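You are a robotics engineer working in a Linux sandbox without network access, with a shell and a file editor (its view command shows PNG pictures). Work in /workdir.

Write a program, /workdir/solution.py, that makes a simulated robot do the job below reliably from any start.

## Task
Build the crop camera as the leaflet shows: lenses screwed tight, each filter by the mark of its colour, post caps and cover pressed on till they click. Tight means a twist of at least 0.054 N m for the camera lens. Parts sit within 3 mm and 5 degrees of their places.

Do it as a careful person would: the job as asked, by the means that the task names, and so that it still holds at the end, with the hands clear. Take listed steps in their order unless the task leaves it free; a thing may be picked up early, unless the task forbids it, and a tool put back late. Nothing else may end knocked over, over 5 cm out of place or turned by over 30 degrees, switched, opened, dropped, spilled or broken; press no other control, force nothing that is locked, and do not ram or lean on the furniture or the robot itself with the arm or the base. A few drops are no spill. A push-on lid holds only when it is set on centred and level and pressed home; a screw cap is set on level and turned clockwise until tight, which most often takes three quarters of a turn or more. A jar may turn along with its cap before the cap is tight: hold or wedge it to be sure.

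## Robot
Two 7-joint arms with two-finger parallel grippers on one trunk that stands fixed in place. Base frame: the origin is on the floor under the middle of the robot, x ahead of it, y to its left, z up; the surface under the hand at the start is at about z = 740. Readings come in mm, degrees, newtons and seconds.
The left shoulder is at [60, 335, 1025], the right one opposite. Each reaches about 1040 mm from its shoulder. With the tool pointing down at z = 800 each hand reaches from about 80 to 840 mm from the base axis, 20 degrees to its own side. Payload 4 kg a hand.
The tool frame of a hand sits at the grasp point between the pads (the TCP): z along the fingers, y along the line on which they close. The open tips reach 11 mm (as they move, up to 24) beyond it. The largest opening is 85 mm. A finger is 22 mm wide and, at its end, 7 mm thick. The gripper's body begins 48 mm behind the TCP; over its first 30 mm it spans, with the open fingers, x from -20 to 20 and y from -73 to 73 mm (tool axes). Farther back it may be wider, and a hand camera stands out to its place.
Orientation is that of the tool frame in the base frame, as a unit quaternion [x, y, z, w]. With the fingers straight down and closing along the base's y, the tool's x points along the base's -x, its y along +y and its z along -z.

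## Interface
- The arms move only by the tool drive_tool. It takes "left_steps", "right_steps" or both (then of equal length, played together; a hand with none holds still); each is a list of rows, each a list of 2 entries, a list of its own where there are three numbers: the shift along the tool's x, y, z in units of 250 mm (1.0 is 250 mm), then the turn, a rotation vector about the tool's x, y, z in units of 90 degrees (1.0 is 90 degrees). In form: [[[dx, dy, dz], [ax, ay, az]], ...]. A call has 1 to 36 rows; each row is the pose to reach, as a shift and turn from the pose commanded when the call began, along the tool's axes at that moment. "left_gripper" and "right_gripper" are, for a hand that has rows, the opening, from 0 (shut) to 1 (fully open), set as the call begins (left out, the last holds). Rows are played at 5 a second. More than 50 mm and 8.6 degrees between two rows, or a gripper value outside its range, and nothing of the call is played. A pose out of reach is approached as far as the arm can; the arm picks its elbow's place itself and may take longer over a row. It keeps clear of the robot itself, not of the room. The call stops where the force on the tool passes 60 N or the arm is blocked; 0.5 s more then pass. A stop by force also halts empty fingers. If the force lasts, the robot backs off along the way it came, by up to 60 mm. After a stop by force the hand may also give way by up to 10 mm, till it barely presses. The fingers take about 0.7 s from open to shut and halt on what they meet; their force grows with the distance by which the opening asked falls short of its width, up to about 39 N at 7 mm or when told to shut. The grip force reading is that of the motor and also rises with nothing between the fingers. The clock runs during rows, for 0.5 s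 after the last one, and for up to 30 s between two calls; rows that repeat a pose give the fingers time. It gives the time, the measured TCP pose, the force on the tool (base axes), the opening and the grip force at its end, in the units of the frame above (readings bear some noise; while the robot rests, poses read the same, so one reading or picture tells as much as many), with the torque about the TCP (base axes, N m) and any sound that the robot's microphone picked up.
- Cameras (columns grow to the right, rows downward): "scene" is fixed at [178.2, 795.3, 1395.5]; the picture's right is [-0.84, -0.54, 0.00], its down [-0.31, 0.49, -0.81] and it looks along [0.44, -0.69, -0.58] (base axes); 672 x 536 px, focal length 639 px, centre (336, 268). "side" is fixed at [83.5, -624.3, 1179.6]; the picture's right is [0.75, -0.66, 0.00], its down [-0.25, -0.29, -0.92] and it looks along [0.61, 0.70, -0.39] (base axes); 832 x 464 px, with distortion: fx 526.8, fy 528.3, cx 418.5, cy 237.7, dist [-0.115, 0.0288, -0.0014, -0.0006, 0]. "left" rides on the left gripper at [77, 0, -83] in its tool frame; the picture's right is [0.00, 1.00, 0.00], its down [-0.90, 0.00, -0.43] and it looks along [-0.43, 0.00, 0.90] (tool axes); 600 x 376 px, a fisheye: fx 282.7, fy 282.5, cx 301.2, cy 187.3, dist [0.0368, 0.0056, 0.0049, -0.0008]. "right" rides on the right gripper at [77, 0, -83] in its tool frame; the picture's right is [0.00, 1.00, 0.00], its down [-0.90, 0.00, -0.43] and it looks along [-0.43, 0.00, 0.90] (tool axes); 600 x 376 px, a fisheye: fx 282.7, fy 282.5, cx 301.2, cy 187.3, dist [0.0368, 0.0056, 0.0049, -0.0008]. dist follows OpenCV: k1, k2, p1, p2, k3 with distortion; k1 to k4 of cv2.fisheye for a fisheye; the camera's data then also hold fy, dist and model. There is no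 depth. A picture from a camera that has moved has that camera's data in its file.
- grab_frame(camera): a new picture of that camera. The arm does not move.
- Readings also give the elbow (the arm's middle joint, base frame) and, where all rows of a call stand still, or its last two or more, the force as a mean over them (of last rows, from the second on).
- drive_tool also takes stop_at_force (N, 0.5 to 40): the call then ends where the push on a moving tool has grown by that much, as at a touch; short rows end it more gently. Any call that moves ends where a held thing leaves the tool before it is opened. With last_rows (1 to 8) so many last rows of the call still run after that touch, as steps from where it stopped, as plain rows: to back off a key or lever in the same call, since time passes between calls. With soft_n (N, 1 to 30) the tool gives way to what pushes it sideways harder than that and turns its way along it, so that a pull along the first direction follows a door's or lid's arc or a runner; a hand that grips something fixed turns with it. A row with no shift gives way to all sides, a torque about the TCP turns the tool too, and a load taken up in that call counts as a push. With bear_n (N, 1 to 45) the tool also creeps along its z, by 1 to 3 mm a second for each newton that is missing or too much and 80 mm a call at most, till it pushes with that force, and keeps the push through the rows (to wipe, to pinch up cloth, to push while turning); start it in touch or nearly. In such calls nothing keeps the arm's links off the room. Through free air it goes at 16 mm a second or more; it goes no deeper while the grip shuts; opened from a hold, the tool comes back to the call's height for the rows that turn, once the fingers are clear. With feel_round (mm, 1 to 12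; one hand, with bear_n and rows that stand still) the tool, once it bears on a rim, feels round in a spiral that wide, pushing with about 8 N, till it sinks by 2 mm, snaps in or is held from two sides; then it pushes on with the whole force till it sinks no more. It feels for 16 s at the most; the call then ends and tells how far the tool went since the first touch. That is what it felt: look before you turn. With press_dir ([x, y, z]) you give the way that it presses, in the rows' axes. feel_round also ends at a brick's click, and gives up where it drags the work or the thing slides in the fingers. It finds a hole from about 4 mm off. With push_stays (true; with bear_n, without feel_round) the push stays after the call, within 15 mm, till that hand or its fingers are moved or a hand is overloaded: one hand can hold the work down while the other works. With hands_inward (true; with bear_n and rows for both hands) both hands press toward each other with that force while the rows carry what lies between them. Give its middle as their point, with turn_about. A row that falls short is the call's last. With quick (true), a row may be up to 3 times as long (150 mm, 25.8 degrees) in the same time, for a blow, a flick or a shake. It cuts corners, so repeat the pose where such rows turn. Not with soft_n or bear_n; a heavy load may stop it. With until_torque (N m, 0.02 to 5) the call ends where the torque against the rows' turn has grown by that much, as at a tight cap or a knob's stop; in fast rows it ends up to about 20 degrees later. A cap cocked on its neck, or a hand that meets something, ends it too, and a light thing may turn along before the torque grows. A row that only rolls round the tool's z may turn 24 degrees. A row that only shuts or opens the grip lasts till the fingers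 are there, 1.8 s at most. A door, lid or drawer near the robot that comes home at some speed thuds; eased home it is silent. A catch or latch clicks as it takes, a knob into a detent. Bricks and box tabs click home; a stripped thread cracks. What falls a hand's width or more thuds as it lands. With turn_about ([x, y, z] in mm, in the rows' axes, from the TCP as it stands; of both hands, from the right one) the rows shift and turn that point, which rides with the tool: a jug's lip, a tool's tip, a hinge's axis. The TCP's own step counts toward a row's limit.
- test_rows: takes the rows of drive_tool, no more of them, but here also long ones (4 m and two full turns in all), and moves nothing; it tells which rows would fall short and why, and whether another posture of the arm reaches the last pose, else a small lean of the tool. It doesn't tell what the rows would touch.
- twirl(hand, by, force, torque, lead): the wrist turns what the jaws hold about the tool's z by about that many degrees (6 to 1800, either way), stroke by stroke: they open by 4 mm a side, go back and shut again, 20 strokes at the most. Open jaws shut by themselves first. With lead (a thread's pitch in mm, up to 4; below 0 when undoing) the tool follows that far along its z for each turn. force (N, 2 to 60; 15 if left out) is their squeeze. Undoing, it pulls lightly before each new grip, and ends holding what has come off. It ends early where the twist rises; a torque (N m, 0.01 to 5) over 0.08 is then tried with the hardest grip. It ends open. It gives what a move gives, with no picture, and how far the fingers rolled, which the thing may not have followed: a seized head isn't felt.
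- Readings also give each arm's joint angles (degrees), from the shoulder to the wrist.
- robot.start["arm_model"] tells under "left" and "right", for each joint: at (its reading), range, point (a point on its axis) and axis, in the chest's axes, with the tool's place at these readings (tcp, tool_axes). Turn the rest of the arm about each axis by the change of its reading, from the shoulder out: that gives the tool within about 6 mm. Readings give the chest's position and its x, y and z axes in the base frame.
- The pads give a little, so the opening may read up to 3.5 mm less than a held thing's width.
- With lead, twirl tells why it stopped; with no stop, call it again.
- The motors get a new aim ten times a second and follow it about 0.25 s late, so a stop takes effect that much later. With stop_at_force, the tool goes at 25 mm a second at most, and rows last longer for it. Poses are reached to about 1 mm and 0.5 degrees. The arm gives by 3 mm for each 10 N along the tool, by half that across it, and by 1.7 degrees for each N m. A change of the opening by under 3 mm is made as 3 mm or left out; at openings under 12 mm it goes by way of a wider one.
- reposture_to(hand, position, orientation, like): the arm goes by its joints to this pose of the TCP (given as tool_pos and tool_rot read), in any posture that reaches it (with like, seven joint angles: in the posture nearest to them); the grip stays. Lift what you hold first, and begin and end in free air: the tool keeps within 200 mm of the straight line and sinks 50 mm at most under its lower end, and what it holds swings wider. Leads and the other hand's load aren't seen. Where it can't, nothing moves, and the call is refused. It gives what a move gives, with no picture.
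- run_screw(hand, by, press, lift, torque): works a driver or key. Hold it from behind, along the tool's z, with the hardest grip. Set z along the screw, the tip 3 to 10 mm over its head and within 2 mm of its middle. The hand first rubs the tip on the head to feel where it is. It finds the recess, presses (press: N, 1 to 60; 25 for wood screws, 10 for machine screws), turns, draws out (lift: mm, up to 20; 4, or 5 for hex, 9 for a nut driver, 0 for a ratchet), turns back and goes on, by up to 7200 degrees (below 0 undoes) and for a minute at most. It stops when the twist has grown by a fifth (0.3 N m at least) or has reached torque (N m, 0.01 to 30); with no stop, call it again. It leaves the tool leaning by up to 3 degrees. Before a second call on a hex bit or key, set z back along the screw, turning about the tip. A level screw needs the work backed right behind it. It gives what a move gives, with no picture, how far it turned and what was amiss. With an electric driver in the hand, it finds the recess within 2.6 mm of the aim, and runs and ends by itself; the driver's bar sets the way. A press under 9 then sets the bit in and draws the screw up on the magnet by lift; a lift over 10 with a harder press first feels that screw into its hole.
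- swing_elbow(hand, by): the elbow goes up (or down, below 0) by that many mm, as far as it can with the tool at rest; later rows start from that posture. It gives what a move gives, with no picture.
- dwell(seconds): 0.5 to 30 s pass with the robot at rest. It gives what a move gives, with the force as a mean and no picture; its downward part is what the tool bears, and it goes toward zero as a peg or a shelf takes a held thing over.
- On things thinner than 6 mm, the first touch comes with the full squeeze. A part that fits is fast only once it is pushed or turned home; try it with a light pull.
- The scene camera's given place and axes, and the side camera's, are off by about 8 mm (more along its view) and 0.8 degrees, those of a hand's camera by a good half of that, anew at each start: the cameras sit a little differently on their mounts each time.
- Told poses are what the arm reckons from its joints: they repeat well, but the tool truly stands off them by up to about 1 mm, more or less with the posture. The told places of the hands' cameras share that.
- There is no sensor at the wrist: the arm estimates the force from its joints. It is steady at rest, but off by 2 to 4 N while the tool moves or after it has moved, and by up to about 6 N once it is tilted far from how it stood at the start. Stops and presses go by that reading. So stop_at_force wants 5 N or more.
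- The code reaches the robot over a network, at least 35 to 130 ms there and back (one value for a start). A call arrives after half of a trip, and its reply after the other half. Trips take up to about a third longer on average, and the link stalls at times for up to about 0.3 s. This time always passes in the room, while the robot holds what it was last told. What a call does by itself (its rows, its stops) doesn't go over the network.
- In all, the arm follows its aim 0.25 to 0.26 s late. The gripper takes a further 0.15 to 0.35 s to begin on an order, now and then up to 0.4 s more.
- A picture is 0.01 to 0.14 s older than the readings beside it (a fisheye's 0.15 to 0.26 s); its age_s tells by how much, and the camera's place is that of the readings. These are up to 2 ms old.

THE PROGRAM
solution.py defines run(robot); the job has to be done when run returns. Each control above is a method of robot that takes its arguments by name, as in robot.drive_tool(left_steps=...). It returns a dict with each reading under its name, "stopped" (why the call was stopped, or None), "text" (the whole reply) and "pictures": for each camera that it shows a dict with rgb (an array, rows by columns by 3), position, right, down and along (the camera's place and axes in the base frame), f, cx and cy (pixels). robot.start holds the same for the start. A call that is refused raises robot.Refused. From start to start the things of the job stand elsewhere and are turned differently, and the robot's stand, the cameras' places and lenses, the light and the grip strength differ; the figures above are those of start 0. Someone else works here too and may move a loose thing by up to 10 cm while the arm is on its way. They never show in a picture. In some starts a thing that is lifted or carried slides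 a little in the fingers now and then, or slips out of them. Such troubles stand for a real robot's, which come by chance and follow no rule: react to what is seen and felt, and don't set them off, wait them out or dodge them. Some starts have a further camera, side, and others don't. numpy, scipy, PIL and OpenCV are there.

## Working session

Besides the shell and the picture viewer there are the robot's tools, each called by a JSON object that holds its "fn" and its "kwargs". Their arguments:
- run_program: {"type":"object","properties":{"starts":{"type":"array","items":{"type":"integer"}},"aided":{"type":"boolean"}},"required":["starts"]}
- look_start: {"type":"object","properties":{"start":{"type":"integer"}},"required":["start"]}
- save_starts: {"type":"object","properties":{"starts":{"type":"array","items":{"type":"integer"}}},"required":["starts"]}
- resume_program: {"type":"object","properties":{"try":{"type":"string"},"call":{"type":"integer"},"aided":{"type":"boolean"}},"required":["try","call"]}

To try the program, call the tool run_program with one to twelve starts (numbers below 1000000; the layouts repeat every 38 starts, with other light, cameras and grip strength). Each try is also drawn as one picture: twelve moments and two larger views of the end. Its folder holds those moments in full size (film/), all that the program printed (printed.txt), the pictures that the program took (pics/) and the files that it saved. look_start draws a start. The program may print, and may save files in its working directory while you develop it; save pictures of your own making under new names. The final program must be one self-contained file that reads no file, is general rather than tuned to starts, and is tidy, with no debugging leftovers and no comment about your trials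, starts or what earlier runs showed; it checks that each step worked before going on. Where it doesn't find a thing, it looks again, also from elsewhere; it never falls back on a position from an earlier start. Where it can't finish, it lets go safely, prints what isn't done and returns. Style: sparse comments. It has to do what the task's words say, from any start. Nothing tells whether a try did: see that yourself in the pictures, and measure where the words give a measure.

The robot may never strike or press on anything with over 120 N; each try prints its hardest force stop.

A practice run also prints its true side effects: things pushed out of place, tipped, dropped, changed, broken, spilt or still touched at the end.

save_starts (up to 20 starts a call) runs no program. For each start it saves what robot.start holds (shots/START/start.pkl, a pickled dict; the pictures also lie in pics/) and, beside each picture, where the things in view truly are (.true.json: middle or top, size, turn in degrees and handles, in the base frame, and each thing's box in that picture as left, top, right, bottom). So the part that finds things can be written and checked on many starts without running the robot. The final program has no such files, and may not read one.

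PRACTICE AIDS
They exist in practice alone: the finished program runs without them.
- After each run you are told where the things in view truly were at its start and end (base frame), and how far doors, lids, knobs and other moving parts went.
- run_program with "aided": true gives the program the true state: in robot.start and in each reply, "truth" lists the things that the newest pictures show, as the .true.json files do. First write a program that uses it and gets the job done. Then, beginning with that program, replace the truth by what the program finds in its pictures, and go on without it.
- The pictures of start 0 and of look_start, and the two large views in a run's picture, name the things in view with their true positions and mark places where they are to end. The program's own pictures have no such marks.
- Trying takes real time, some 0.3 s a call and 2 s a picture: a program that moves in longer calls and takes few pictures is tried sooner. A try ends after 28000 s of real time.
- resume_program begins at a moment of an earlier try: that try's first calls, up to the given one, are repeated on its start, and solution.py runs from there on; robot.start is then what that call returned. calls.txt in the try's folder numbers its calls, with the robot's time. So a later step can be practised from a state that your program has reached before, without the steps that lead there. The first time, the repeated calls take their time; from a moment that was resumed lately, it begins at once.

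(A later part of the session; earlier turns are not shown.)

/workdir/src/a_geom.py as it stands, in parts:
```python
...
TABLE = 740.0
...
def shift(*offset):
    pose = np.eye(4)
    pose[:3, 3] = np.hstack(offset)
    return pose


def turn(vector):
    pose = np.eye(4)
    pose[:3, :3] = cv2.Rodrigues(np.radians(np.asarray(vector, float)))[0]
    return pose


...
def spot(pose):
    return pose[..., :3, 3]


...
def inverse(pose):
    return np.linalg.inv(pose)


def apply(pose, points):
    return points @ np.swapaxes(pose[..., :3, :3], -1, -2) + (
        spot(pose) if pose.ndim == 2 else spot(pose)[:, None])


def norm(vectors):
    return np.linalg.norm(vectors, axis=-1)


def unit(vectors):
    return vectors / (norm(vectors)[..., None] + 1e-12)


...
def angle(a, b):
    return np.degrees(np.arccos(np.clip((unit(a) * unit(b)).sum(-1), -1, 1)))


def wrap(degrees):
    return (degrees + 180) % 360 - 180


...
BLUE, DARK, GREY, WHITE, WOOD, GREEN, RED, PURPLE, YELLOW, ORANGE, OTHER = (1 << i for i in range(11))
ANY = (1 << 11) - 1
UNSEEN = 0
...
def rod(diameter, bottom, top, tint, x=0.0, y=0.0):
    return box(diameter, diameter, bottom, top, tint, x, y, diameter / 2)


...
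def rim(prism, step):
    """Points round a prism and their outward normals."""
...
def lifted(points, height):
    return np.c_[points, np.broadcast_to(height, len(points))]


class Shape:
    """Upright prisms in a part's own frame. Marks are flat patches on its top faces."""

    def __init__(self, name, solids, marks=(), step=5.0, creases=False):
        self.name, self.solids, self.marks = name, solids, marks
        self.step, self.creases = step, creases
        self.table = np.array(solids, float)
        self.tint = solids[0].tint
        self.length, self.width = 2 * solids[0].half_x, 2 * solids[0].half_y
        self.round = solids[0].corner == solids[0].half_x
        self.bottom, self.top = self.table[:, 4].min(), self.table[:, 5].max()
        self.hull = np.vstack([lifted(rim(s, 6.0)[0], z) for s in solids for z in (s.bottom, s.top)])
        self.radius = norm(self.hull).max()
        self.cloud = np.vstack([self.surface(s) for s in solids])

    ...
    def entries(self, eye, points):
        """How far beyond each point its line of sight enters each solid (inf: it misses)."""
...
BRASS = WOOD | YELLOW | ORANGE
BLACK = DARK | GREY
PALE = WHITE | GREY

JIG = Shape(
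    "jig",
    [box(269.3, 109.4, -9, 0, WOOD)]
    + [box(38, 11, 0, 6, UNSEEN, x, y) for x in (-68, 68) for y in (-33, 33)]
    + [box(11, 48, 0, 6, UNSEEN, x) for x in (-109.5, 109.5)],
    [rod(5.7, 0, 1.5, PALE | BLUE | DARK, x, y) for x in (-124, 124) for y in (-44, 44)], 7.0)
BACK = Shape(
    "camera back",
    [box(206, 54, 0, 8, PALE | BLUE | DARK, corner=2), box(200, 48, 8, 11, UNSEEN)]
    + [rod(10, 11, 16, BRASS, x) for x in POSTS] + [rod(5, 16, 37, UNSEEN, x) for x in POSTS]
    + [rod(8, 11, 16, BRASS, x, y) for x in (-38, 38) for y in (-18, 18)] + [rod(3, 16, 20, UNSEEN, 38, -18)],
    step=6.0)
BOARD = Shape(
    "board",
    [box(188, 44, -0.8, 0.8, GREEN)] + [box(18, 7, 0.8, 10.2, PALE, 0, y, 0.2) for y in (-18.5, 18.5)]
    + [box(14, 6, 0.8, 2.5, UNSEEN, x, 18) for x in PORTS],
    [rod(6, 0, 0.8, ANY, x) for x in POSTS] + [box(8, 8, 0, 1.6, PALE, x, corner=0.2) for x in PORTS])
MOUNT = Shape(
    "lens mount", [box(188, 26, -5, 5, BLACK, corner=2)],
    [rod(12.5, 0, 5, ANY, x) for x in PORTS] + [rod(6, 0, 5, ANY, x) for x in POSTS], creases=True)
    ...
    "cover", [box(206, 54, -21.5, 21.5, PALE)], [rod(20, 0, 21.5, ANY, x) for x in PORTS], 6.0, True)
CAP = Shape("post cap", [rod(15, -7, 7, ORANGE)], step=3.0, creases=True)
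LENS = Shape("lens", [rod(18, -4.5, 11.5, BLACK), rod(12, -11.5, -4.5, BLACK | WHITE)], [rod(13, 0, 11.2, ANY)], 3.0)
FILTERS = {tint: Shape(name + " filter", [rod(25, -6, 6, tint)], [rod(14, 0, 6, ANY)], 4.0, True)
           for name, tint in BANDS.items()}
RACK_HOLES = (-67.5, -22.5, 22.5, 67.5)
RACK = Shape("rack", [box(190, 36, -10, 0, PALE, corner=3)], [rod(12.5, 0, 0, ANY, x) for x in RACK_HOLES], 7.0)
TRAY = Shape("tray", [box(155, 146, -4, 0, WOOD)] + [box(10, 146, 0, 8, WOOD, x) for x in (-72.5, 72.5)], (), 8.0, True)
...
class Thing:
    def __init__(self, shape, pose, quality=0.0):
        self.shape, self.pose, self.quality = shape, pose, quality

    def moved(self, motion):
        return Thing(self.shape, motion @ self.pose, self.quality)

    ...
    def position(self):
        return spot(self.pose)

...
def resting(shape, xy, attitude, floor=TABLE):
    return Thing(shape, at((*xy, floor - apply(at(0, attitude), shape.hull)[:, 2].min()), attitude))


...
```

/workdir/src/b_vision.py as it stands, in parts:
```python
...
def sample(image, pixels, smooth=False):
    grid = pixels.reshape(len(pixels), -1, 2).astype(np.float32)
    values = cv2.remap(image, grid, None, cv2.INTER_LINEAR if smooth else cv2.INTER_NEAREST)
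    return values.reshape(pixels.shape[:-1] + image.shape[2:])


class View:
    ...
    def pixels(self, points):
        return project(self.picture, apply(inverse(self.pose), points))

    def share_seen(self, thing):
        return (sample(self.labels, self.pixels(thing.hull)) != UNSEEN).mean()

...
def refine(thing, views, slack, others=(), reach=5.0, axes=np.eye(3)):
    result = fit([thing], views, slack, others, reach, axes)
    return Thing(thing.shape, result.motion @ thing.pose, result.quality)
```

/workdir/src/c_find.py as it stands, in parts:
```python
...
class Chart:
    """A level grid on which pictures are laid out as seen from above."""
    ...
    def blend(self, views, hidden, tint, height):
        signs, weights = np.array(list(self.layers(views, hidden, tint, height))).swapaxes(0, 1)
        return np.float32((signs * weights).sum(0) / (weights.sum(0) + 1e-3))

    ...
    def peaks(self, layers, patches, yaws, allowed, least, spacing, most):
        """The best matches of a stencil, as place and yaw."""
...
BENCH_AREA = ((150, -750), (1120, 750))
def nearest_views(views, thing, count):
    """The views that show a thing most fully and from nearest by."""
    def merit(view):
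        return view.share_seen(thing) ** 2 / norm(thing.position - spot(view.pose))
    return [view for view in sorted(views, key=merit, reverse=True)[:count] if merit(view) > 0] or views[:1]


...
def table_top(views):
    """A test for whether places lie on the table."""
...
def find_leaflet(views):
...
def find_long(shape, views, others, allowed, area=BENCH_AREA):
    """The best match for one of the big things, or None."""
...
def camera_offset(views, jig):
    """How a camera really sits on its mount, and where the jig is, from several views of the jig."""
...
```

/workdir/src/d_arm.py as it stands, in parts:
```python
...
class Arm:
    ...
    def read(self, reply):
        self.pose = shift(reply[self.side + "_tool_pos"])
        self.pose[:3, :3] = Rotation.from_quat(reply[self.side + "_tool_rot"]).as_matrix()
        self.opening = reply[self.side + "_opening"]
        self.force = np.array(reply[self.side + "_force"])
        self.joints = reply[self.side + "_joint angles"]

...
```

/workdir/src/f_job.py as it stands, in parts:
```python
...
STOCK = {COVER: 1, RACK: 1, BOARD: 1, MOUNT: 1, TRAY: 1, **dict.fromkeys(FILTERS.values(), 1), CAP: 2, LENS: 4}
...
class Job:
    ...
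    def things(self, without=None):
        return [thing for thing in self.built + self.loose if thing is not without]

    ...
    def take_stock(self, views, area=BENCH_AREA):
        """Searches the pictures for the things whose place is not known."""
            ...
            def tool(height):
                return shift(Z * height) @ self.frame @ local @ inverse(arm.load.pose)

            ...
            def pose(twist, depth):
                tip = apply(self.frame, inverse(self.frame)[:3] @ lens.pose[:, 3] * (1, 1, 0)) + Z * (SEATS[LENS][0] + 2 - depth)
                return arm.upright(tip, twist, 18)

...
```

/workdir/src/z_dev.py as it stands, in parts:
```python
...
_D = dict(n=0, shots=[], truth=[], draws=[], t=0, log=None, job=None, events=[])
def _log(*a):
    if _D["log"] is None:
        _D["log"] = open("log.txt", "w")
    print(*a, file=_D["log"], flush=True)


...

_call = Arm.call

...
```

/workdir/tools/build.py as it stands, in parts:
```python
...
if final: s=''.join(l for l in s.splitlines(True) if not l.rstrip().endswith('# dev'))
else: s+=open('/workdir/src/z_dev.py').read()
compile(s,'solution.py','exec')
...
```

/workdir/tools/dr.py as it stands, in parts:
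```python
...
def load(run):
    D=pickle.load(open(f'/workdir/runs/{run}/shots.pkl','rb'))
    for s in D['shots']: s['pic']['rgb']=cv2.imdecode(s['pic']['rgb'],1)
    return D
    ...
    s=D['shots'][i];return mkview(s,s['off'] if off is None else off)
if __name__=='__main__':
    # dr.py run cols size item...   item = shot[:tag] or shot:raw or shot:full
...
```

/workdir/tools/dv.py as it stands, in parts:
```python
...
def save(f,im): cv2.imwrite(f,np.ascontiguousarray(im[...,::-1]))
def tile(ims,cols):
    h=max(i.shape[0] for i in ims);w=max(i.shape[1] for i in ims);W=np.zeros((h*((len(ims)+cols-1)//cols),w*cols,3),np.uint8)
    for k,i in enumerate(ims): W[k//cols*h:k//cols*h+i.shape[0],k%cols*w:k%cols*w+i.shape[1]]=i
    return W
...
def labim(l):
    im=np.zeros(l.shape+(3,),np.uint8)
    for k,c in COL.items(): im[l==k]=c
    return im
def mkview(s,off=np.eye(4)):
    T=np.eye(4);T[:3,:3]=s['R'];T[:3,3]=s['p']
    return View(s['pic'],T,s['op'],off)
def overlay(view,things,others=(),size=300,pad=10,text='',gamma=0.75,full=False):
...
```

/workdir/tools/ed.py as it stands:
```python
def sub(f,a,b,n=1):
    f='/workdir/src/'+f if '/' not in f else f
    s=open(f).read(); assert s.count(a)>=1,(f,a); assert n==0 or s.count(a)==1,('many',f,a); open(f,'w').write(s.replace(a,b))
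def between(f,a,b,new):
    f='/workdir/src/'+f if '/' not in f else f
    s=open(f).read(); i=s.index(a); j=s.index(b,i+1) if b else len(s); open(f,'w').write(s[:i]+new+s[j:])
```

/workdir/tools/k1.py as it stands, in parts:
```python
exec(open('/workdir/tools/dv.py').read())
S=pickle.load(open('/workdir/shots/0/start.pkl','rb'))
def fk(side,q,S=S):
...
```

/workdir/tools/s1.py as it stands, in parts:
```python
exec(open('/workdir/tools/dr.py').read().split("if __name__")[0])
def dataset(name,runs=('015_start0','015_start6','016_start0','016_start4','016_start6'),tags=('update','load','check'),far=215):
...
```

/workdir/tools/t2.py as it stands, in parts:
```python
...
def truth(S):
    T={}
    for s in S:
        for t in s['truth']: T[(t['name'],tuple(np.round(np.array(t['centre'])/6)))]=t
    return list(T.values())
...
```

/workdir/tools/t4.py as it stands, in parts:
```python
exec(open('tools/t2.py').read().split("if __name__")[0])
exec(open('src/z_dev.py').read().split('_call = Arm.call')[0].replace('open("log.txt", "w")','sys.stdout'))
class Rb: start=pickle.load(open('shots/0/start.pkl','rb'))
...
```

View /workdir/v/a.png

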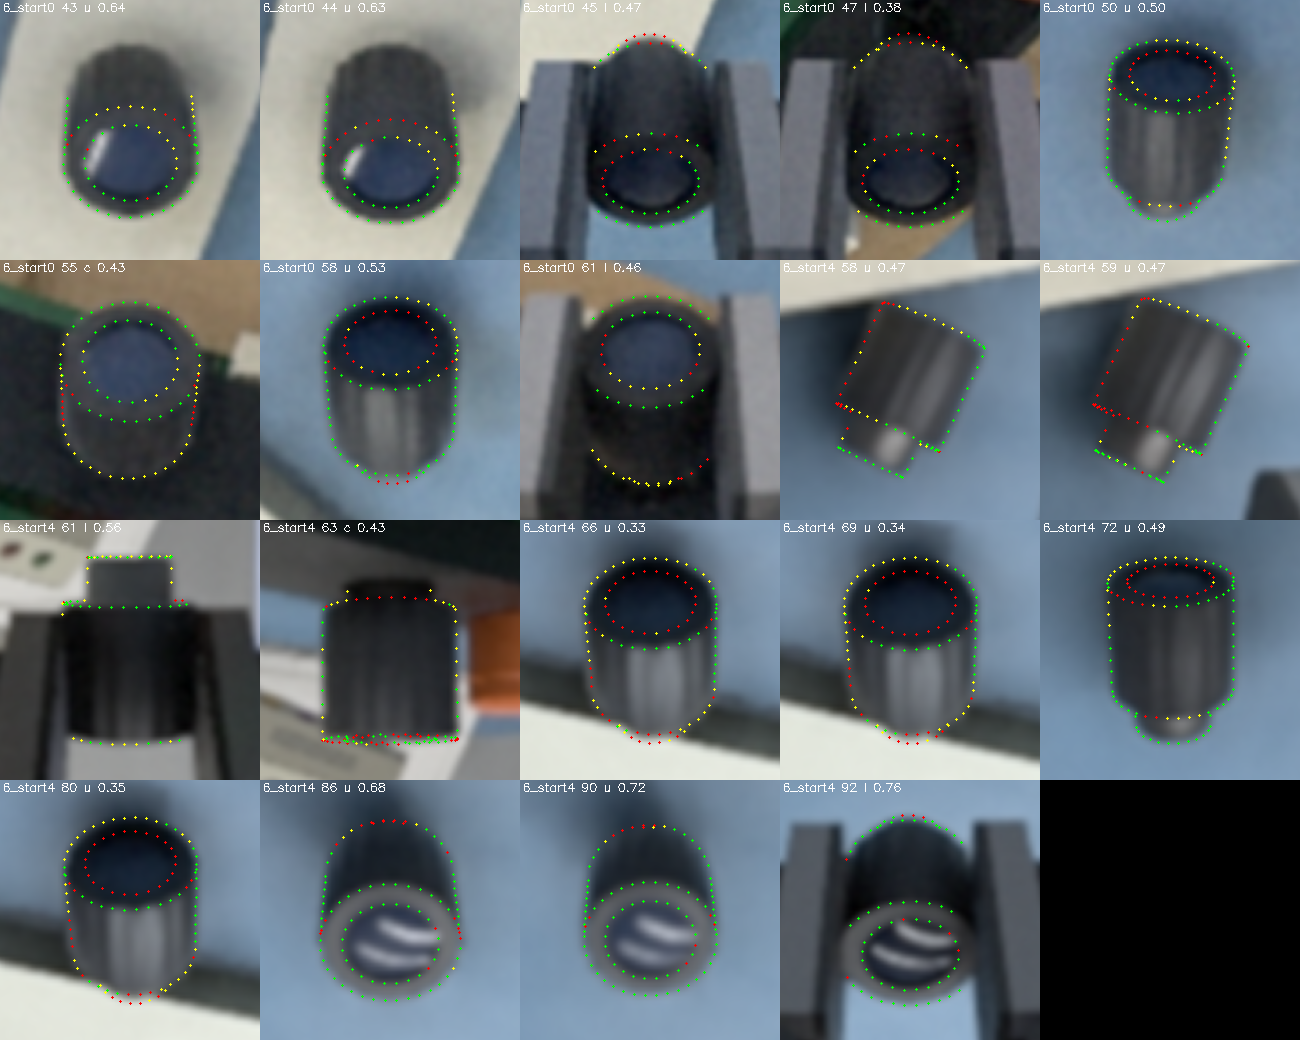

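```bash
cd /workdir && python3 - <<'E'
exec(open('tools/ed.py').read())
sub('a_geom.py','''    def __init__(self, name, solids, marks=(), step=5.0, creases=False):''','''    def __init__(self, name, solids, marks=(), step=5.0, creases=False, tint=None):''')
sub('a_geom.py','''        self.tint = solids[0].tint
        self.length, self.width = 2 * solids[0].half_x, 2 * solids[0].half_y
''','''        self.tint = tint or solids[0].tint
        self.length, self.width = 2 * self.table[:, 2:4].max(0)
''')
between('a_geom.py','CAP = Shape(','FILTERS =','''CAP = Shape("post cap", [rod(13.4, -7, 5, RUDDY), rod(15, 1.5, 7, RUDDY)], (), 3.0, True, ORANGE)
LENS = Shape(
    "lens", [rod(17.7, -5.5, 11.5, BLACK), rod(11, -11.5, -5.5, BLACK | WHITE)], [rod(12, 0, 11.5, ANY)], 3.0, True)
''')
sub('a_geom.py','BLACK = DARK | GREY\n','RUDDY = WOOD | RED | ORANGE\nBLACK = DARK | GREY\n')
E
cat tools/t2.py; cat > tools/t5.py <<'E'
exec(open('tools/t2.py').read().split("if __name__")[0])
exec(open('tools/dr.py').read().split("\n",1)[1].split("if __name__")[0])
exec(open('src/z_dev.py').read().split('_call = Arm.call')[0].replace('open("log.txt", "w")','sys.stdout'))
class Rb: start=pickle.load(open('shots/0/start.pkl','rb'))
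def setup(r):
    if r.startswith('013'):
        S=pickle.load(open(f'runs/{r}/shots.pkl','rb'));first=[s for s in S if s['tag']=='survey']
    else:
        S=load(r)['shots'][:12];first=S[:6]
    T=truth(S);_D['truth']=T
    job=Job(Rb);_D['job']=job
    V=[mkview(s) for s in first]
    job.on_table=table_top(V);jig=find_long(JIG,V,[],job.on_table)
    if jig.pose[:2, 1] @ jig.position[:2] < 0: jig.pose=jig.pose@turn(Z*180)
    off={}
    for h in('left','right'):
        off[h],j=camera_offset([mkview(s) for s in S if s['hand']==h],jig)
    V=[mkview(s,off[s['hand']]) for s in S]
    job.built=[j,Thing(BACK,j.pose)];job.loose=[find_leaflet(V)]
    return job,V,T
if __name__=='__main__':
  for r in sys.argv[1:]:
    job,V,T=setup(r);t0=time.time();print('==',r)
    STOCK[LENS]=6;STOCK[CAP]=3
    job.take_stock(V);print(time.time()-t0)
E
python3 tools/t5.py 013_start38 013_start39 016_start0 016_start4 016_start6 | grep -E "==|lens q|cap|filter"
```

```text
exec(open('tools/dv.py').read())
def truth(S):
    T={}
    for s in S:
        for t in s['truth']: T[(t['name'],tuple(np.round(np.array(t['centre'])/6)))]=t
    return list(T.values())
def cmp(th,T):
    key={'board':'board','lens mount':'mount','cover':'cover','post cap':'cap','lens':'camera lens','jig':'back','leaflet':'leaflet'}.get(th.shape.name,'filter' if 'filter' in th.shape.name else '??')
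    c=apply(th.pose,np.array([0,0,4.7 if th.shape is BOARD else 18 if th.shape is JIG else 0]))
    ts=sorted([t for t in T if key in t['name']],key=lambda t:norm(c-t['centre']))
    s='%-13s q%.2f %s tilt %3.0f yaw %4.0f'%(th.shape.name,th.quality,c.round(1),angle(th.pose[:3,2],Z),heading(-th.pose[:,2] if th.shape.round else th.pose[:,0]))
    if ts: s+=' | err %s tilt %d yaw %d'%((c-ts[0]['centre']).round(1),ts[0]['tilt'],ts[0]['yaw'])
    return s
if __name__=='__main__':
  for r in sys.argv[1:]:
    S=pickle.load(open(f'runs/013_start{r}/shots.pkl','rb'));T=truth(S);t0=time.time()
    V=[mkview(s) for s in S if s['tag']=='survey']
    on=table_top(V);jig=find_long(JIG,V,[],on);print(r,cmp(jig,T),time.time()-t0)
    off={}
    for h in('left','right'):
        off[h],j=camera_offset([mkview(s) for s in S if s['hand']==h],jig);print(h,spot(off[h]),turn_of(off[h]),cmp(j,T),heading(j.pose[:,0]))
    V=[mkview(s,off[s['hand']]) for s in S if s['tag']=='survey']
    things=[j,Thing(BACK,j.pose)];things+=[find_leaflet(V)]
    for sh in(COVER,RACK,BOARD,MOUNT,TRAY): things.append(find_long(sh,V,things,on));assert things[-1],sh.name
    for sh,n in[(f,1) for f in FILTERS.values()]+[(CAP,2),(LENS,4)]: things+=find_small(sh,V,things,on,n)
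    for t in things[2:]: print('  ',cmp(t,T))
    print(time.time()-t0)
  save('v/a.png',tile([overlay(v,things,size=(600,376),full=True) for v in V],3))
== 013_start38
      <green filter q0.31 386.0,-144.8,753.6 t73 y-142 | ERR 3.0,2.2,7.6 t0 y-127>
      <red filter q0.84 513.8,53.4,746.0 t0 y154 | ERR 0.8,-0.6,-0.0 t0 y7>
      <purple filter q0.67 412.9,-229.0,746.0 t0 y-8 | ERR -0.1,-1.0,-0.0 t0 y-161>
      <yellow filter q0.53 467.7,-49.8,745.9 t0 y60 | ERR -0.3,0.2,-0.1 t0 y-84>
      <post cap q0.84 536.8,160.7,747.0 t0 y19 | ERR 0.8,-0.3,-0.0 t0 y108>
      <post cap q0.80 468.5,144.6,747.0 t0 y-28 | ERR 0.5,-0.4,-0.0 t0 y137>
      <lens q0.71 823.5,5.9,750.0 t78 y67 | ERR 164.5,118.9,1.0 t90 y-122>
      <lens q0.61 533.7,-74.9,748.7 t90 y-119 | ERR -0.3,-0.9,-0.3 t90 y-120>
      <lens q0.59 658.9,-112.9,748.7 t90 y-123 | ERR -0.1,0.1,-0.3 t90 y-122>
      <lens q0.58 610.9,-147.6,754.2 t0 y-6 | ERR 0.9,0.4,0.2 t0 y-90>
      <lens q0.50 614.6,-2.1,750.0 t76 y-111 | ERR -1.4,-5.1,-1.0 t103 y-66>
      <lens q0.40 861.6,-139.5,748.7 t90 y-7 | ERR 202.6,-26.5,-0.3 t90 y-122> 
== 013_start39
      <green filter q0.84 456.0,-357.7,746.0 t0 y75 | ERR 0.0,-0.7,-0.0 t0 y86>
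      <red filter q0.74 538.2,-95.2,745.9 t0 y30 | ERR 0.2,-0.2,-0.1 t0 y142>
      <purple filter q0.74 562.0,-365.8,746.0 t0 y84 | ERR -1.0,0.2,-0.0 t0 y-99>
      <yellow filter q0.52 551.3,-241.1,746.0 t0 y66 | ERR 0.3,-0.1,-0.0 t0 y-155>
      <post cap q0.84 574.5,-180.7,747.0 t0 y51 | ERR 0.5,0.3,-0.0 t0 y-103>
      <post cap q0.83 428.4,-90.0,747.0 t0 y28 | ERR -2.6,1.0,-0.0 t0 y-55>
      <lens q0.72 719.9,-387.1,751.4 t102 y-22 | ERR 0.9,-0.1,2.4 t90 y-26>
      <lens q0.70 786.6,-413.5,748.7 t90 y64 | ERR 0.6,-0.5,-0.3 t90 y65>
      <lens q0.61 717.8,-195.3,748.7 t90 y91 | ERR 1.8,3.7,-0.3 t90 y91>
      <lens q0.61 611.6,-243.5,750.0 t83 y157 | ERR 3.6,3.5,1.0 t90 y150> 
== 016_start0
      <green filter q0.75 382.9,-147.2,746.0 t0 y-58 | ERR -0.1,-0.2,-0.0 t0 y-127>
      <red filter q0.78 512.8,53.5,745.9 t0 y60 | ERR -0.2,-0.5,-0.1 t0 y7>
      <purple filter q0.55 412.7,-228.6,746.0 t0 y-7 | ERR -0.3,-0.6,-0.0 t0 y-161>
      <yellow filter q0.51 467.6,-50.9,746.0 t0 y35 | ERR -0.4,-0.9,-0.0 t0 y-84>
      <post cap q0.81 468.1,145.2,747.0 t0 y-16 | ERR 0.1,0.2,-0.0 t0 y137>
      <post cap q0.72 536.3,160.5,747.0 t0 y-33 | ERR 0.3,-0.5,-0.0 t0 y108>
      <lens q0.63 614.2,-2.5,750.0 t77 y-110 | ERR -1.8,-5.5,-1.0 t103 y-66>
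      <lens q0.59 533.5,-74.8,748.7 t90 y-119 | ERR -0.5,-0.8,-0.3 t90 y-120>
      <lens q0.55 609.8,-148.0,754.1 t0 y-12 | ERR -0.2,0.0,0.1 t0 y-90>
      <lens q0.54 658.8,-115.5,748.7 t90 y-118 | ERR -0.2,-2.5,-0.3 t90 y-122>
      <lens q0.43 852.9,-113.8,748.7 t90 y28 | ERR 193.9,-0.8,-0.3 t90 y-122>
      <lens q0.42 857.9,-135.4,751.3 t105 y26 | ERR 198.9,-22.4,2.3 t90 y-122> 
== 016_start4
      <green filter q0.67 512.0,-318.9,746.0 t0 y9 | ERR 0.0,0.1,-0.0 t0 y-63>
      <red filter q0.78 498.9,-161.9,745.9 t0 y28 | ERR -0.1,0.1,-0.1 t0 y-77>
      <purple filter q0.80 673.7,-520.5,746.0 t0 y97 | ERR -0.3,0.5,-0.0 t0 y-130>
      <yellow filter q0.51 490.8,-211.1,746.0 t0 y45 | ERR -0.2,-0.1,-0.0 t0 y-87>
      <post cap q0.81 539.4,-95.1,747.0 t0 y7 | ERR 0.4,-0.1,-0.0 t0 y-117>
      <post cap q0.79 561.3,-136.7,747.0 t0 y30 | ERR 0.3,0.3,-0.0 t0 y-71>
      <lens q0.65 626.3,-338.1,748.7 t90 y-10 | ERR -0.7,0.9,-0.3 t90 y-9>
      <lens q0.61 754.9,-506.5,750.0 t76 y162 | ERR -0.1,0.5,1.0 t90 y157>
      <lens q0.54 625.1,-379.2,748.7 t90 y146 | ERR -0.9,0.8,-0.3 t90 y145>
      <lens q0.49 693.7,-285.6,748.7 t90 y-168 | ERR 0.7,-0.6,-0.3 t90 y-159> 
== 016_start6
      <green filter q0.72 428.7,-178.5,746.0 t0 y-32 | ERR 0.7,-0.5,-0.0 t0 y129>
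      <red filter q0.72 485.6,11.4,745.9 t0 y29 | ERR -0.4,0.4,-0.1 t0 y136>
      <purple filter q0.64 427.4,-237.2,746.0 t0 y-47 | ERR -0.6,-0.2,-0.0 t0 y-49>
      <yellow filter q0.70 584.2,-33.1,746.0 t0 y122 | ERR 0.2,-1.1,-0.0 t0 y-77>
      <post cap q0.82 530.1,-6.1,747.0 t0 y27 | ERR 0.1,-0.1,-0.0 t0 y-83>
      <post cap q0.77 579.8,87.5,747.0 t0 y8 | ERR 0.8,-0.5,-0.0 t0 y145>
      <lens q0.71 612.9,-286.9,748.7 t90 y103 | ERR -0.1,0.1,-0.3 t90 y103>
      <lens q0.57 624.8,-169.1,748.7 t90 y-118 | ERR -0.2,-0.1,-0.3 t90 y-115>
      <lens q0.56 660.1,-152.9,754.8 t0 y110 | ERR 0.1,0.1,0.8 t0 y-90>
      <lens q0.35 942.8,-107.9,751.4 t105 y78 | ERR 282.8,0.1,-2.6 t0 y-90>
      <lens q0.34 612.3,-269.5,748.7 t90 y101 | ERR -0.7,17.5,-0.3 t90 y103> 
```

```bash
cd /workdir && cat > tools/t6.py <<'E'
exec(open('tools/t5.py').read().split("\nif __name__")[0])
ims=[]
for r,shape,p,att in (('013_start38',LENS,(823.5,5.9,750),(247,78)),('016_start0',LENS,(616,3,751),(114,103)),('013_start38',FILTERS[GREEN],(383,-147,746),(0,0)),('016_start6',LENS,(660,-108,754),(0,0)),('013_start39',LENS,(608,-247,749),(330,90))):
    job,V,T=setup(r)
    th=Thing(shape,shift(p)@turn(Z*att[0])@turn(Y*att[1]))
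    for v in nearest_views(V,th,3):
        ims.append(overlay(v,[th],job.things(),200,pad=22,text='%d %.2f'%(V.index(v),refine(th,[v],(1,1,.5,1,1,3),job.things(),2).quality)))
        v.rgb=labim(v.labels).astype(np.float32);ims.append(overlay(v,[th],job.things(),200,pad=22,gamma=1))
save('v/a.png',tile(ims,6))
E
python3 tools/t6.py
```

```text
(no output)
```

View /workdir/v/a.png

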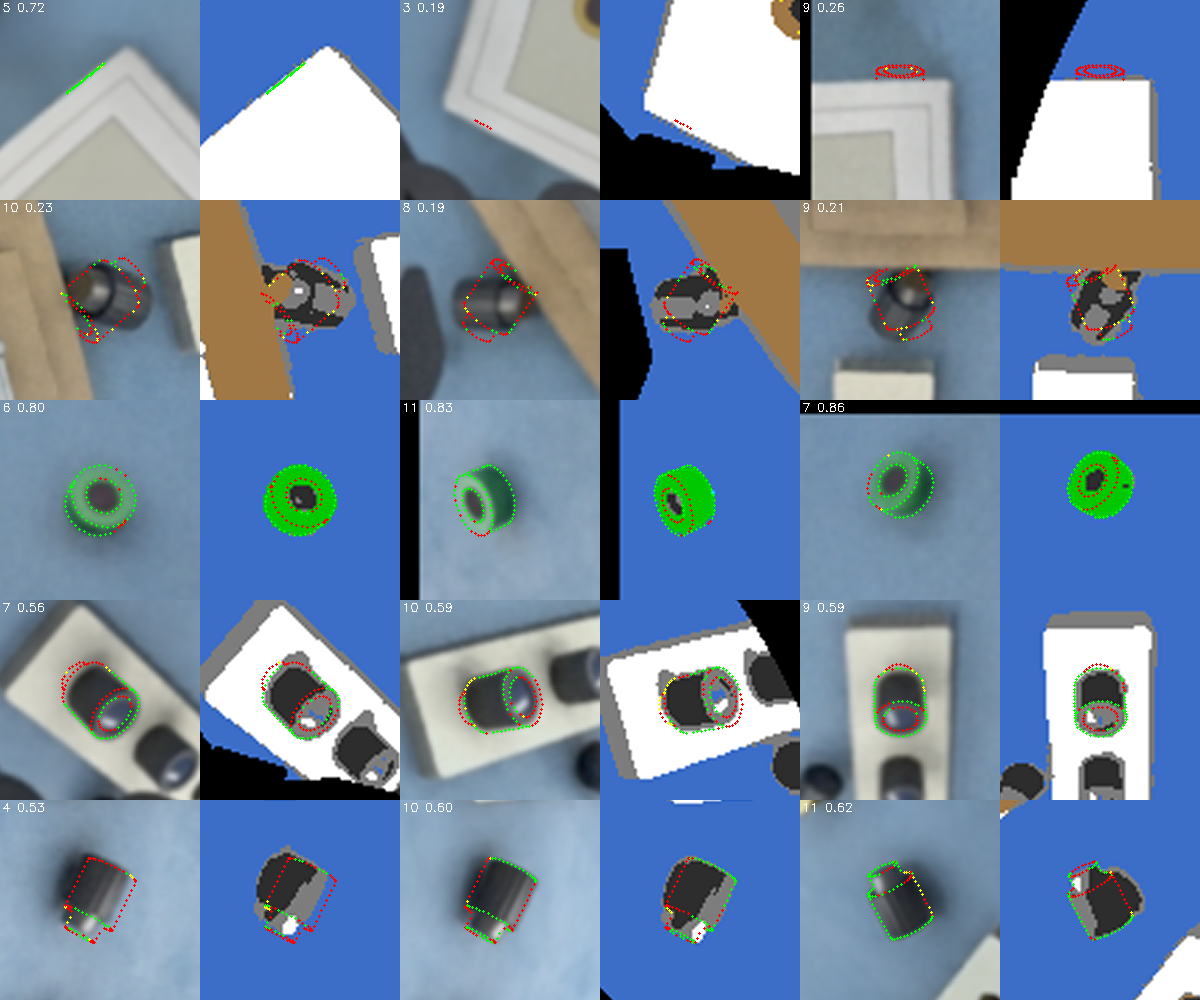

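```bash
cd /workdir && python3 - <<'E'
exec(open('tools/ed.py').read())
between('c_find.py','def floor_under','def on_jig','''def floors(places, things):
    """The height of whatever lies at each of the places."""
    tops = np.full(len(places), TABLE)
    for thing in (t for t in things if t.shape in (JIG, TRAY, RACK, BOARD, BACK, MOUNT)):
        local = inverse(thing.pose)
        depths = thing.shape.entries(apply(local, np.r_[places[0], 5000]), apply(local, lifted(places, TABLE)))
        tops = np.maximum(tops, TABLE - depths.min(1))
    return tops


def coverage(thing, views):
    """The share of a small part that shows its colour."""
    points = apply(thing.pose, 0.8 * thing.shape.hull)
    labels = np.hstack([sample(view.labels, view.pixels(points)) for view in views])
    return ((labels & thing.shape.solids[0].tint) > 0).sum() / max((labels != UNSEEN).sum(), len(points) / 2)


def right_end_up(thing, views):
    """The cap or filter, turned over if the end that shows is not the one supposed. The open end is dark inside."""
    if thing.shape is LENS:
        return thing
    facing, view = max(((unit(spot(view.pose) - thing.position) @ thing.pose[:3, 2] * view.share_seen(thing), view)
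                        for view in views), key=lambda pair: abs(pair[0]))
    circle = rim(rod(2, 0, 0, ANY), 0.5)[0]
    inner, outer = (np.median(sample(view.rgb, view.pixels(apply(
        thing.pose, lifted(circle * radius, np.copysign(thing.shape.top, facing)))), True).mean(1))
        for radius in ((1, 5) if thing.shape is CAP else (8.2, 11)))
    wrong = abs(facing) > 0.4 and (inner < 0.7 * outer) == (facing > 0)
    return Thing(thing.shape, thing.pose @ turn(X * 180 * wrong), thing.quality)


def refine_small(thing, views, others, reach=4):
    """Fits a small part, keeping it as level as it is."""
    lean = abs(wrap(4 * angle(thing.pose[:3, 2], Z))) / 4
    give = 0.3 if lean < 2 else 5
    found = refine(thing, views, (5, 5, give / 5 + 0.2, give, give, 20), others, reach)
    found.quality *= min(1, coverage(found, views) / 0.7) ** 2
    return found


def settle_small(shape, place, views, others):
    """Fits a small round part that may stand, lie, or lean on something."""
    around = rim(rod(2 * shape.radius, 0, 0, ANY), 4.0)[0]
    floor, *steps = floors(np.vstack([place, place + around]), others)
    lying = [turn(Z * yaw) @ turn(Y * 90) for yaw in range(0, 360 if shape is LENS else 180, 30)]
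    stances = [(attitude, 0.05 * (shape is not LENS)) for attitude in lying]
    stances += [(np.eye(4), 0.05 * (shape is LENS))] + [(turn(X * 180), 0.08)] * (shape is LENS)
    if max(steps) > floor + 3:
        uphill = unit(np.r_[around[steps > floor + 3].mean(0), 0])
        stances += [(turn(np.cross(uphill, Z) * 16) @ attitude, doubt + 0.05) for attitude, doubt in stances
                    if not 0.01 < abs(attitude[:3, 2] @ uphill) < 0.6]
    fits = [(refine_small(resting(shape, place, attitude, floor), views, others, 5), doubt) for attitude, doubt in stances]
    finalists = sorted(fits, key=lambda pair: pair[1] - pair[0].quality)[:3]
    best, _ = max(((refine_small(thing, views, others), doubt) for thing, doubt in finalists),
                  key=lambda pair: pair[0].quality - pair[1])
    return right_end_up(best, views)


def find_small(shape, views, others, allowed, count, area=BENCH_AREA):
    """Up to count parts of one of the small kinds, the surest first."""
    found = []
    for rack in (t for t in others if t.shape is RACK and shape is LENS):
        for hole in RACK_HOLES:
            guess = Thing(LENS, rack.pose @ shift(hole, 0, 4.5))
            chosen = nearest_views(views, guess, 2)
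            if coverage(guess, chosen) > 0.55 and all(norm(t.position - guess.position) > 12 for t in others if t.shape is LENS):
                found.append(refine_small(guess, chosen, others, 2))
    chart = Chart(*area, 2)
    hidden = [t for t in others + found if t.shape not in (JIG, TRAY) and (t.shape is not RACK or shape is LENS)]
    layers = [np.maximum(layer, 0) for layer, _ in chart.layers(views, hidden, shape.tint, TABLE + 9)]
    patches = ((shape.width + 22, 0, 0, -0.6), (shape.width + 12, 0, 0, 0), (shape.width, 0, 0, 1))
    for place, _ in chart.peaks(layers, patches, [0], allowed, 0.3, 22, count + 4):
        chosen = nearest_views(views, resting(shape, place, np.eye(4)), 2)
        thing = settle_small(shape, middle_of(shape, place, chosen, hidden), chosen, others)
        if all(norm(thing.position - other.position) > 13 for other in found + [t for t in others if t.shape.round]):
            found.append(thing)
    return sorted((thing for thing in found if thing.quality > 0.25), key=lambda thing: -thing.quality)[:count]


def middle_of(shape, place, views, hidden):
    """The middle of the patch of a small part's colour about a place."""
    chart = Chart(place - 24, place + 24, 1)
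    weight = np.maximum(chart.blend(views, hidden, shape.tint, TABLE + 9), 0) + 1e-6
    for _ in range(3):
        near = weight * (norm(chart.grid - place) < shape.radius + 2)
        place = np.average(chart.grid.reshape(-1, 2), 0, near.ravel())
    return place


def remeasure(thing, views, others):
    """A thing's pose from new pictures, starting from where it was."""
    shape = thing.shape
    if shape.round:
        kept = refine_small(thing, views, others)
        if kept.quality > 0.5 and kept.pose[2, 2] > 0.99:
            return right_end_up(kept, views)
        fresh = settle_small(shape, kept.position[:2], views, others)
        return fresh if fresh.quality > kept.quality - 0.03 * (kept.pose[2, 2] < 0.99) else kept
    slack = (4, 4, 3, 6, 2, 2) if shape in (BOARD, MOUNT) else (4, 4, 0.5, 0.2, 0.2, 2)
    return refine(thing, views, slack, others, 5, thing.pose[:3, :3])


def find_load(guess, view, others):
    """Where a held part is; it may have slid or swung between the pads."""
    axes, pads = view.tool[:3, :3], view.tool @ shift(Z * 18)
    if guess.shape.round:
        slack, swings = (0.7, 0.3, 0.5, 0.2, 0.3, 0.2), ()
        slides = [pads[:3, :3] @ (X * x) for x in (-4, 4)] + [Z * -3, Z * -6]
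    else:
        slack, swings = (2, 0.3, 1, 2, 4, 1), (12, -12, 28, -28)
        slides = [pads[:3, :3] @ (X * x) for x in (-6, 6)] + [Z * -6]
    best = refine(guess, [view], slack, others, 3, axes)
    if best.quality < 0.4:
        for motion in [shift(slide) for slide in slides] + [pads @ turn(Y * a) @ inverse(pads) for a in swings]:
            other = refine(guess.moved(motion), [view], 2 * np.array(slack), others, 4, axes)
            best = other if other.quality > max(best.quality + 0.15, 0.45) else best
    return best


''')
E
sed -i 's/^    STOCK\[LENS\]=6;STOCK\[CAP\]=3/    STOCK[LENS]=5;STOCK[CAP]=3/' tools/t5.py
(python3 tools/t5.py 013_start38 013_start39 013_start40 013_start41 > /tmp/a.txt 2>&1 &) ; python3 tools/t5.py 013_start42 016_start0 016_start4 016_start6 > /tmp/b.txt 2>&1; sleep 8; cat /tmp/a.txt /tmp/b.txt | grep -vE "cover|rack|board|mount|tray|leaflet" | awk '/filter|cap/ && / t0 .*t0 /{n++; q=$0; sub(/.* q/,"",q); if (substr(q,1,4)+0>0.4) next} {print}'
```

```text
Traceback (most recent call last):
  File "/workdir/tools/t5.py", line 23, in <module>
    job,V,T=setup(r);t0=time.time();print('==',r)
            ~~~~~^^^
  File "/workdir/tools/t5.py", line 14, in setup
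    if jig.pose[:2, 1] @ jig.position[:2] < 0: jig.pose=jig.pose@turn(Z*180)
       ^^^^^^^^
AttributeError: 'NoneType' object has no attribute 'pose'
```

```bash
cd /workdir && sleep 20; cat /tmp/a.txt | grep -vE "cover|rack|board|mount|tray|leaflet"; cat > /tmp/x.py <<'E'
exec(open('tools/t5.py').read().split("\nif __name__")[0])
S=pickle.load(open(f'runs/013_start42/shots.pkl','rb'));first=[s for s in S if s['tag']=='survey']
V=[mkview(s) for s in first]
save('v/a.png',tile([np.clip(v.rgb,0,255).astype(np.uint8) for v in V[:3]]+[labim(v.labels) for v in V[:3]],3))
on=table_top(V)
chart = Chart(*BENCH_AREA, 3);shape=JIG
patches = [(shape.length + 24, shape.width + 24, 0, -0.5), (shape.length, shape.width, 0, 1),(196, 50, 0, -0.3)]
layer = chart.blend(V, [], shape.tint, TABLE + 7)
for place,yaw in chart.peaks([layer], patches, range(0, 180, 5), on, 0.3, 70, 3):
    g=resting(shape, place, turn(Z * yaw));ch=nearest_views(V,g,3)
    t=refine(g,ch,(8, 8, 0.3, 0.1, 0.1, 4),[],9);print(place,yaw,t.position,t.quality,[refine(g,[c],(8, 8, 0.3, 0.1, 0.1, 4),[],9).quality for c in ch])
E
python3 /tmp/x.py
```

```text
== 013_start38
    stock
      <green filter q0.83 382.9,-147.3,745.2 t0 y-28 | ERR -0.1,-0.3,-0.8 t0 y-127>
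      <red filter q0.81 513.5,53.7,745.6 t0 y149 | ERR 0.5,-0.3,-0.4 t0 y7>
      <purple filter q0.72 413.4,-228.3,746.1 t0 y-4 | ERR 0.4,-0.3,0.1 t0 y-161>
      <yellow filter q0.51 467.6,-50.1,745.6 t0 y56 | ERR -0.4,-0.1,-0.4 t0 y-84>
      <post cap q0.85 537.0,160.8,747.0 t0 y26 | ERR 1.0,-0.2,-0.0 t0 y108>
      <post cap q0.78 468.2,145.3,746.5 t0 y40 | ERR 0.2,0.3,-0.5 t0 y137>
      <lens q0.58 610.9,-147.6,754.2 t0 y1 | ERR 0.9,0.4,0.2 t0 y-90>
      <lens q0.58 659.4,-113.2,749.2 t90 y-124 | ERR 0.4,-0.2,0.2 t90 y-122>
      <lens q0.56 534.0,-74.8,748.7 t90 y-120 | ERR -0.0,-0.8,-0.3 t90 y-120>
      <lens q0.32 615.4,-1.6,748.7 t90 y-115 | ERR -0.6,-4.6,-2.3 t103 y-66> 
10.367173433303833
== 013_start39
    stock
      <green filter q0.83 455.8,-357.6,746.1 t0 y49 | ERR -0.2,-0.6,0.1 t0 y86>
      <red filter q0.81 537.8,-95.3,745.8 t0 y14 | ERR -0.2,-0.3,-0.2 t0 y142>
      <purple filter q0.78 562.2,-366.1,745.8 t0 y68 | ERR -0.8,-0.1,-0.2 t0 y-99>
      <yellow filter q0.53 551.4,-241.1,745.9 t0 y63 | ERR 0.4,-0.1,-0.1 t0 y-155>
      <post cap q0.57 428.3,-90.1,746.9 t0 y23 | ERR -2.7,0.9,-0.1 t0 y-55>
      <post cap q0.49 574.4,-180.7,747.0 t0 y61 | ERR 0.4,0.3,-0.0 t0 y-103>
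      <lens q0.78 786.5,-413.1,748.8 t90 y64 | ERR 0.5,-0.1,-0.2 t90 y65>
      <lens q0.62 719.2,-387.7,748.7 t90 y-27 | ERR 0.2,-0.7,-0.3 t90 y-26>
      <lens q0.50 609.8,-244.6,748.7 t90 y151 | ERR 1.8,2.4,-0.3 t90 y150>
      <lens q0.43 718.0,-201.2,748.7 t90 y-89 | ERR 2.0,-2.2,-0.3 t90 y91> 
11.913860559463501
== 013_start40
    stock
      <green filter q0.72 396.4,-328.1,746.1 t0 y74 | ERR -0.6,-0.1,0.1 t0 y171>
      <red filter q0.75 530.2,-171.6,745.9 t0 y47 | ERR -1.8,-1.6,-0.1 t0 y112>
      <purple filter q0.65 505.5,-292.6,746.0 t0 y-13 | ERR -0.5,-0.6,0.0 t0 y19>
      <yellow filter q0.56 489.8,-233.0,746.3 t0 y63 | ERR -1.2,-1.0,0.3 t0 y-49>
      <post cap q0.80 374.0,-52.5,746.8 t0 y64 | ERR -1.0,-0.5,-0.2 t0 y83>
      <post cap q0.69 528.1,-41.8,747.0 t0 y130 | ERR 0.1,-0.8,0.0 t0 y-143>
      <lens q0.68 527.1,-338.8,749.0 t90 y-40 | ERR -0.9,-0.8,0.0 t90 y-39>
      <lens q0.63 649.3,-412.1,748.8 t90 y134 | ERR -1.7,-1.1,-0.2 t90 y132>
      <lens q0.57 669.9,-170.1,748.7 t90 y93 | ERR -1.1,-1.1,-0.3 t90 y-175>
      <lens q0.51 576.7,-222.2,748.7 t90 y103 | ERR -1.3,-1.2,-0.3 t90 y106> 
[657 -45] 90.0 [656.9 -43.6 748.7] 0.29908312557837663 [np.float64(0.43201100545042975), np.float64(0.4601073222883851), np.float64(0.680155595615934)]
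[ 657 -117] 90.0 [ 657.5 -123.9  748.8] 0.13784375277513095 [np.float64(0.18634437942011212), np.float64(0.17710290520032193), np.float64(0.45101859385791926)]
[657  57] 90.0 [656.2  56.9 748.8] 0.133580117852109 [np.float64(0.18303443534043287), np.float64(0.3392084897577113), np.float64(0.20574874688937336)]
```

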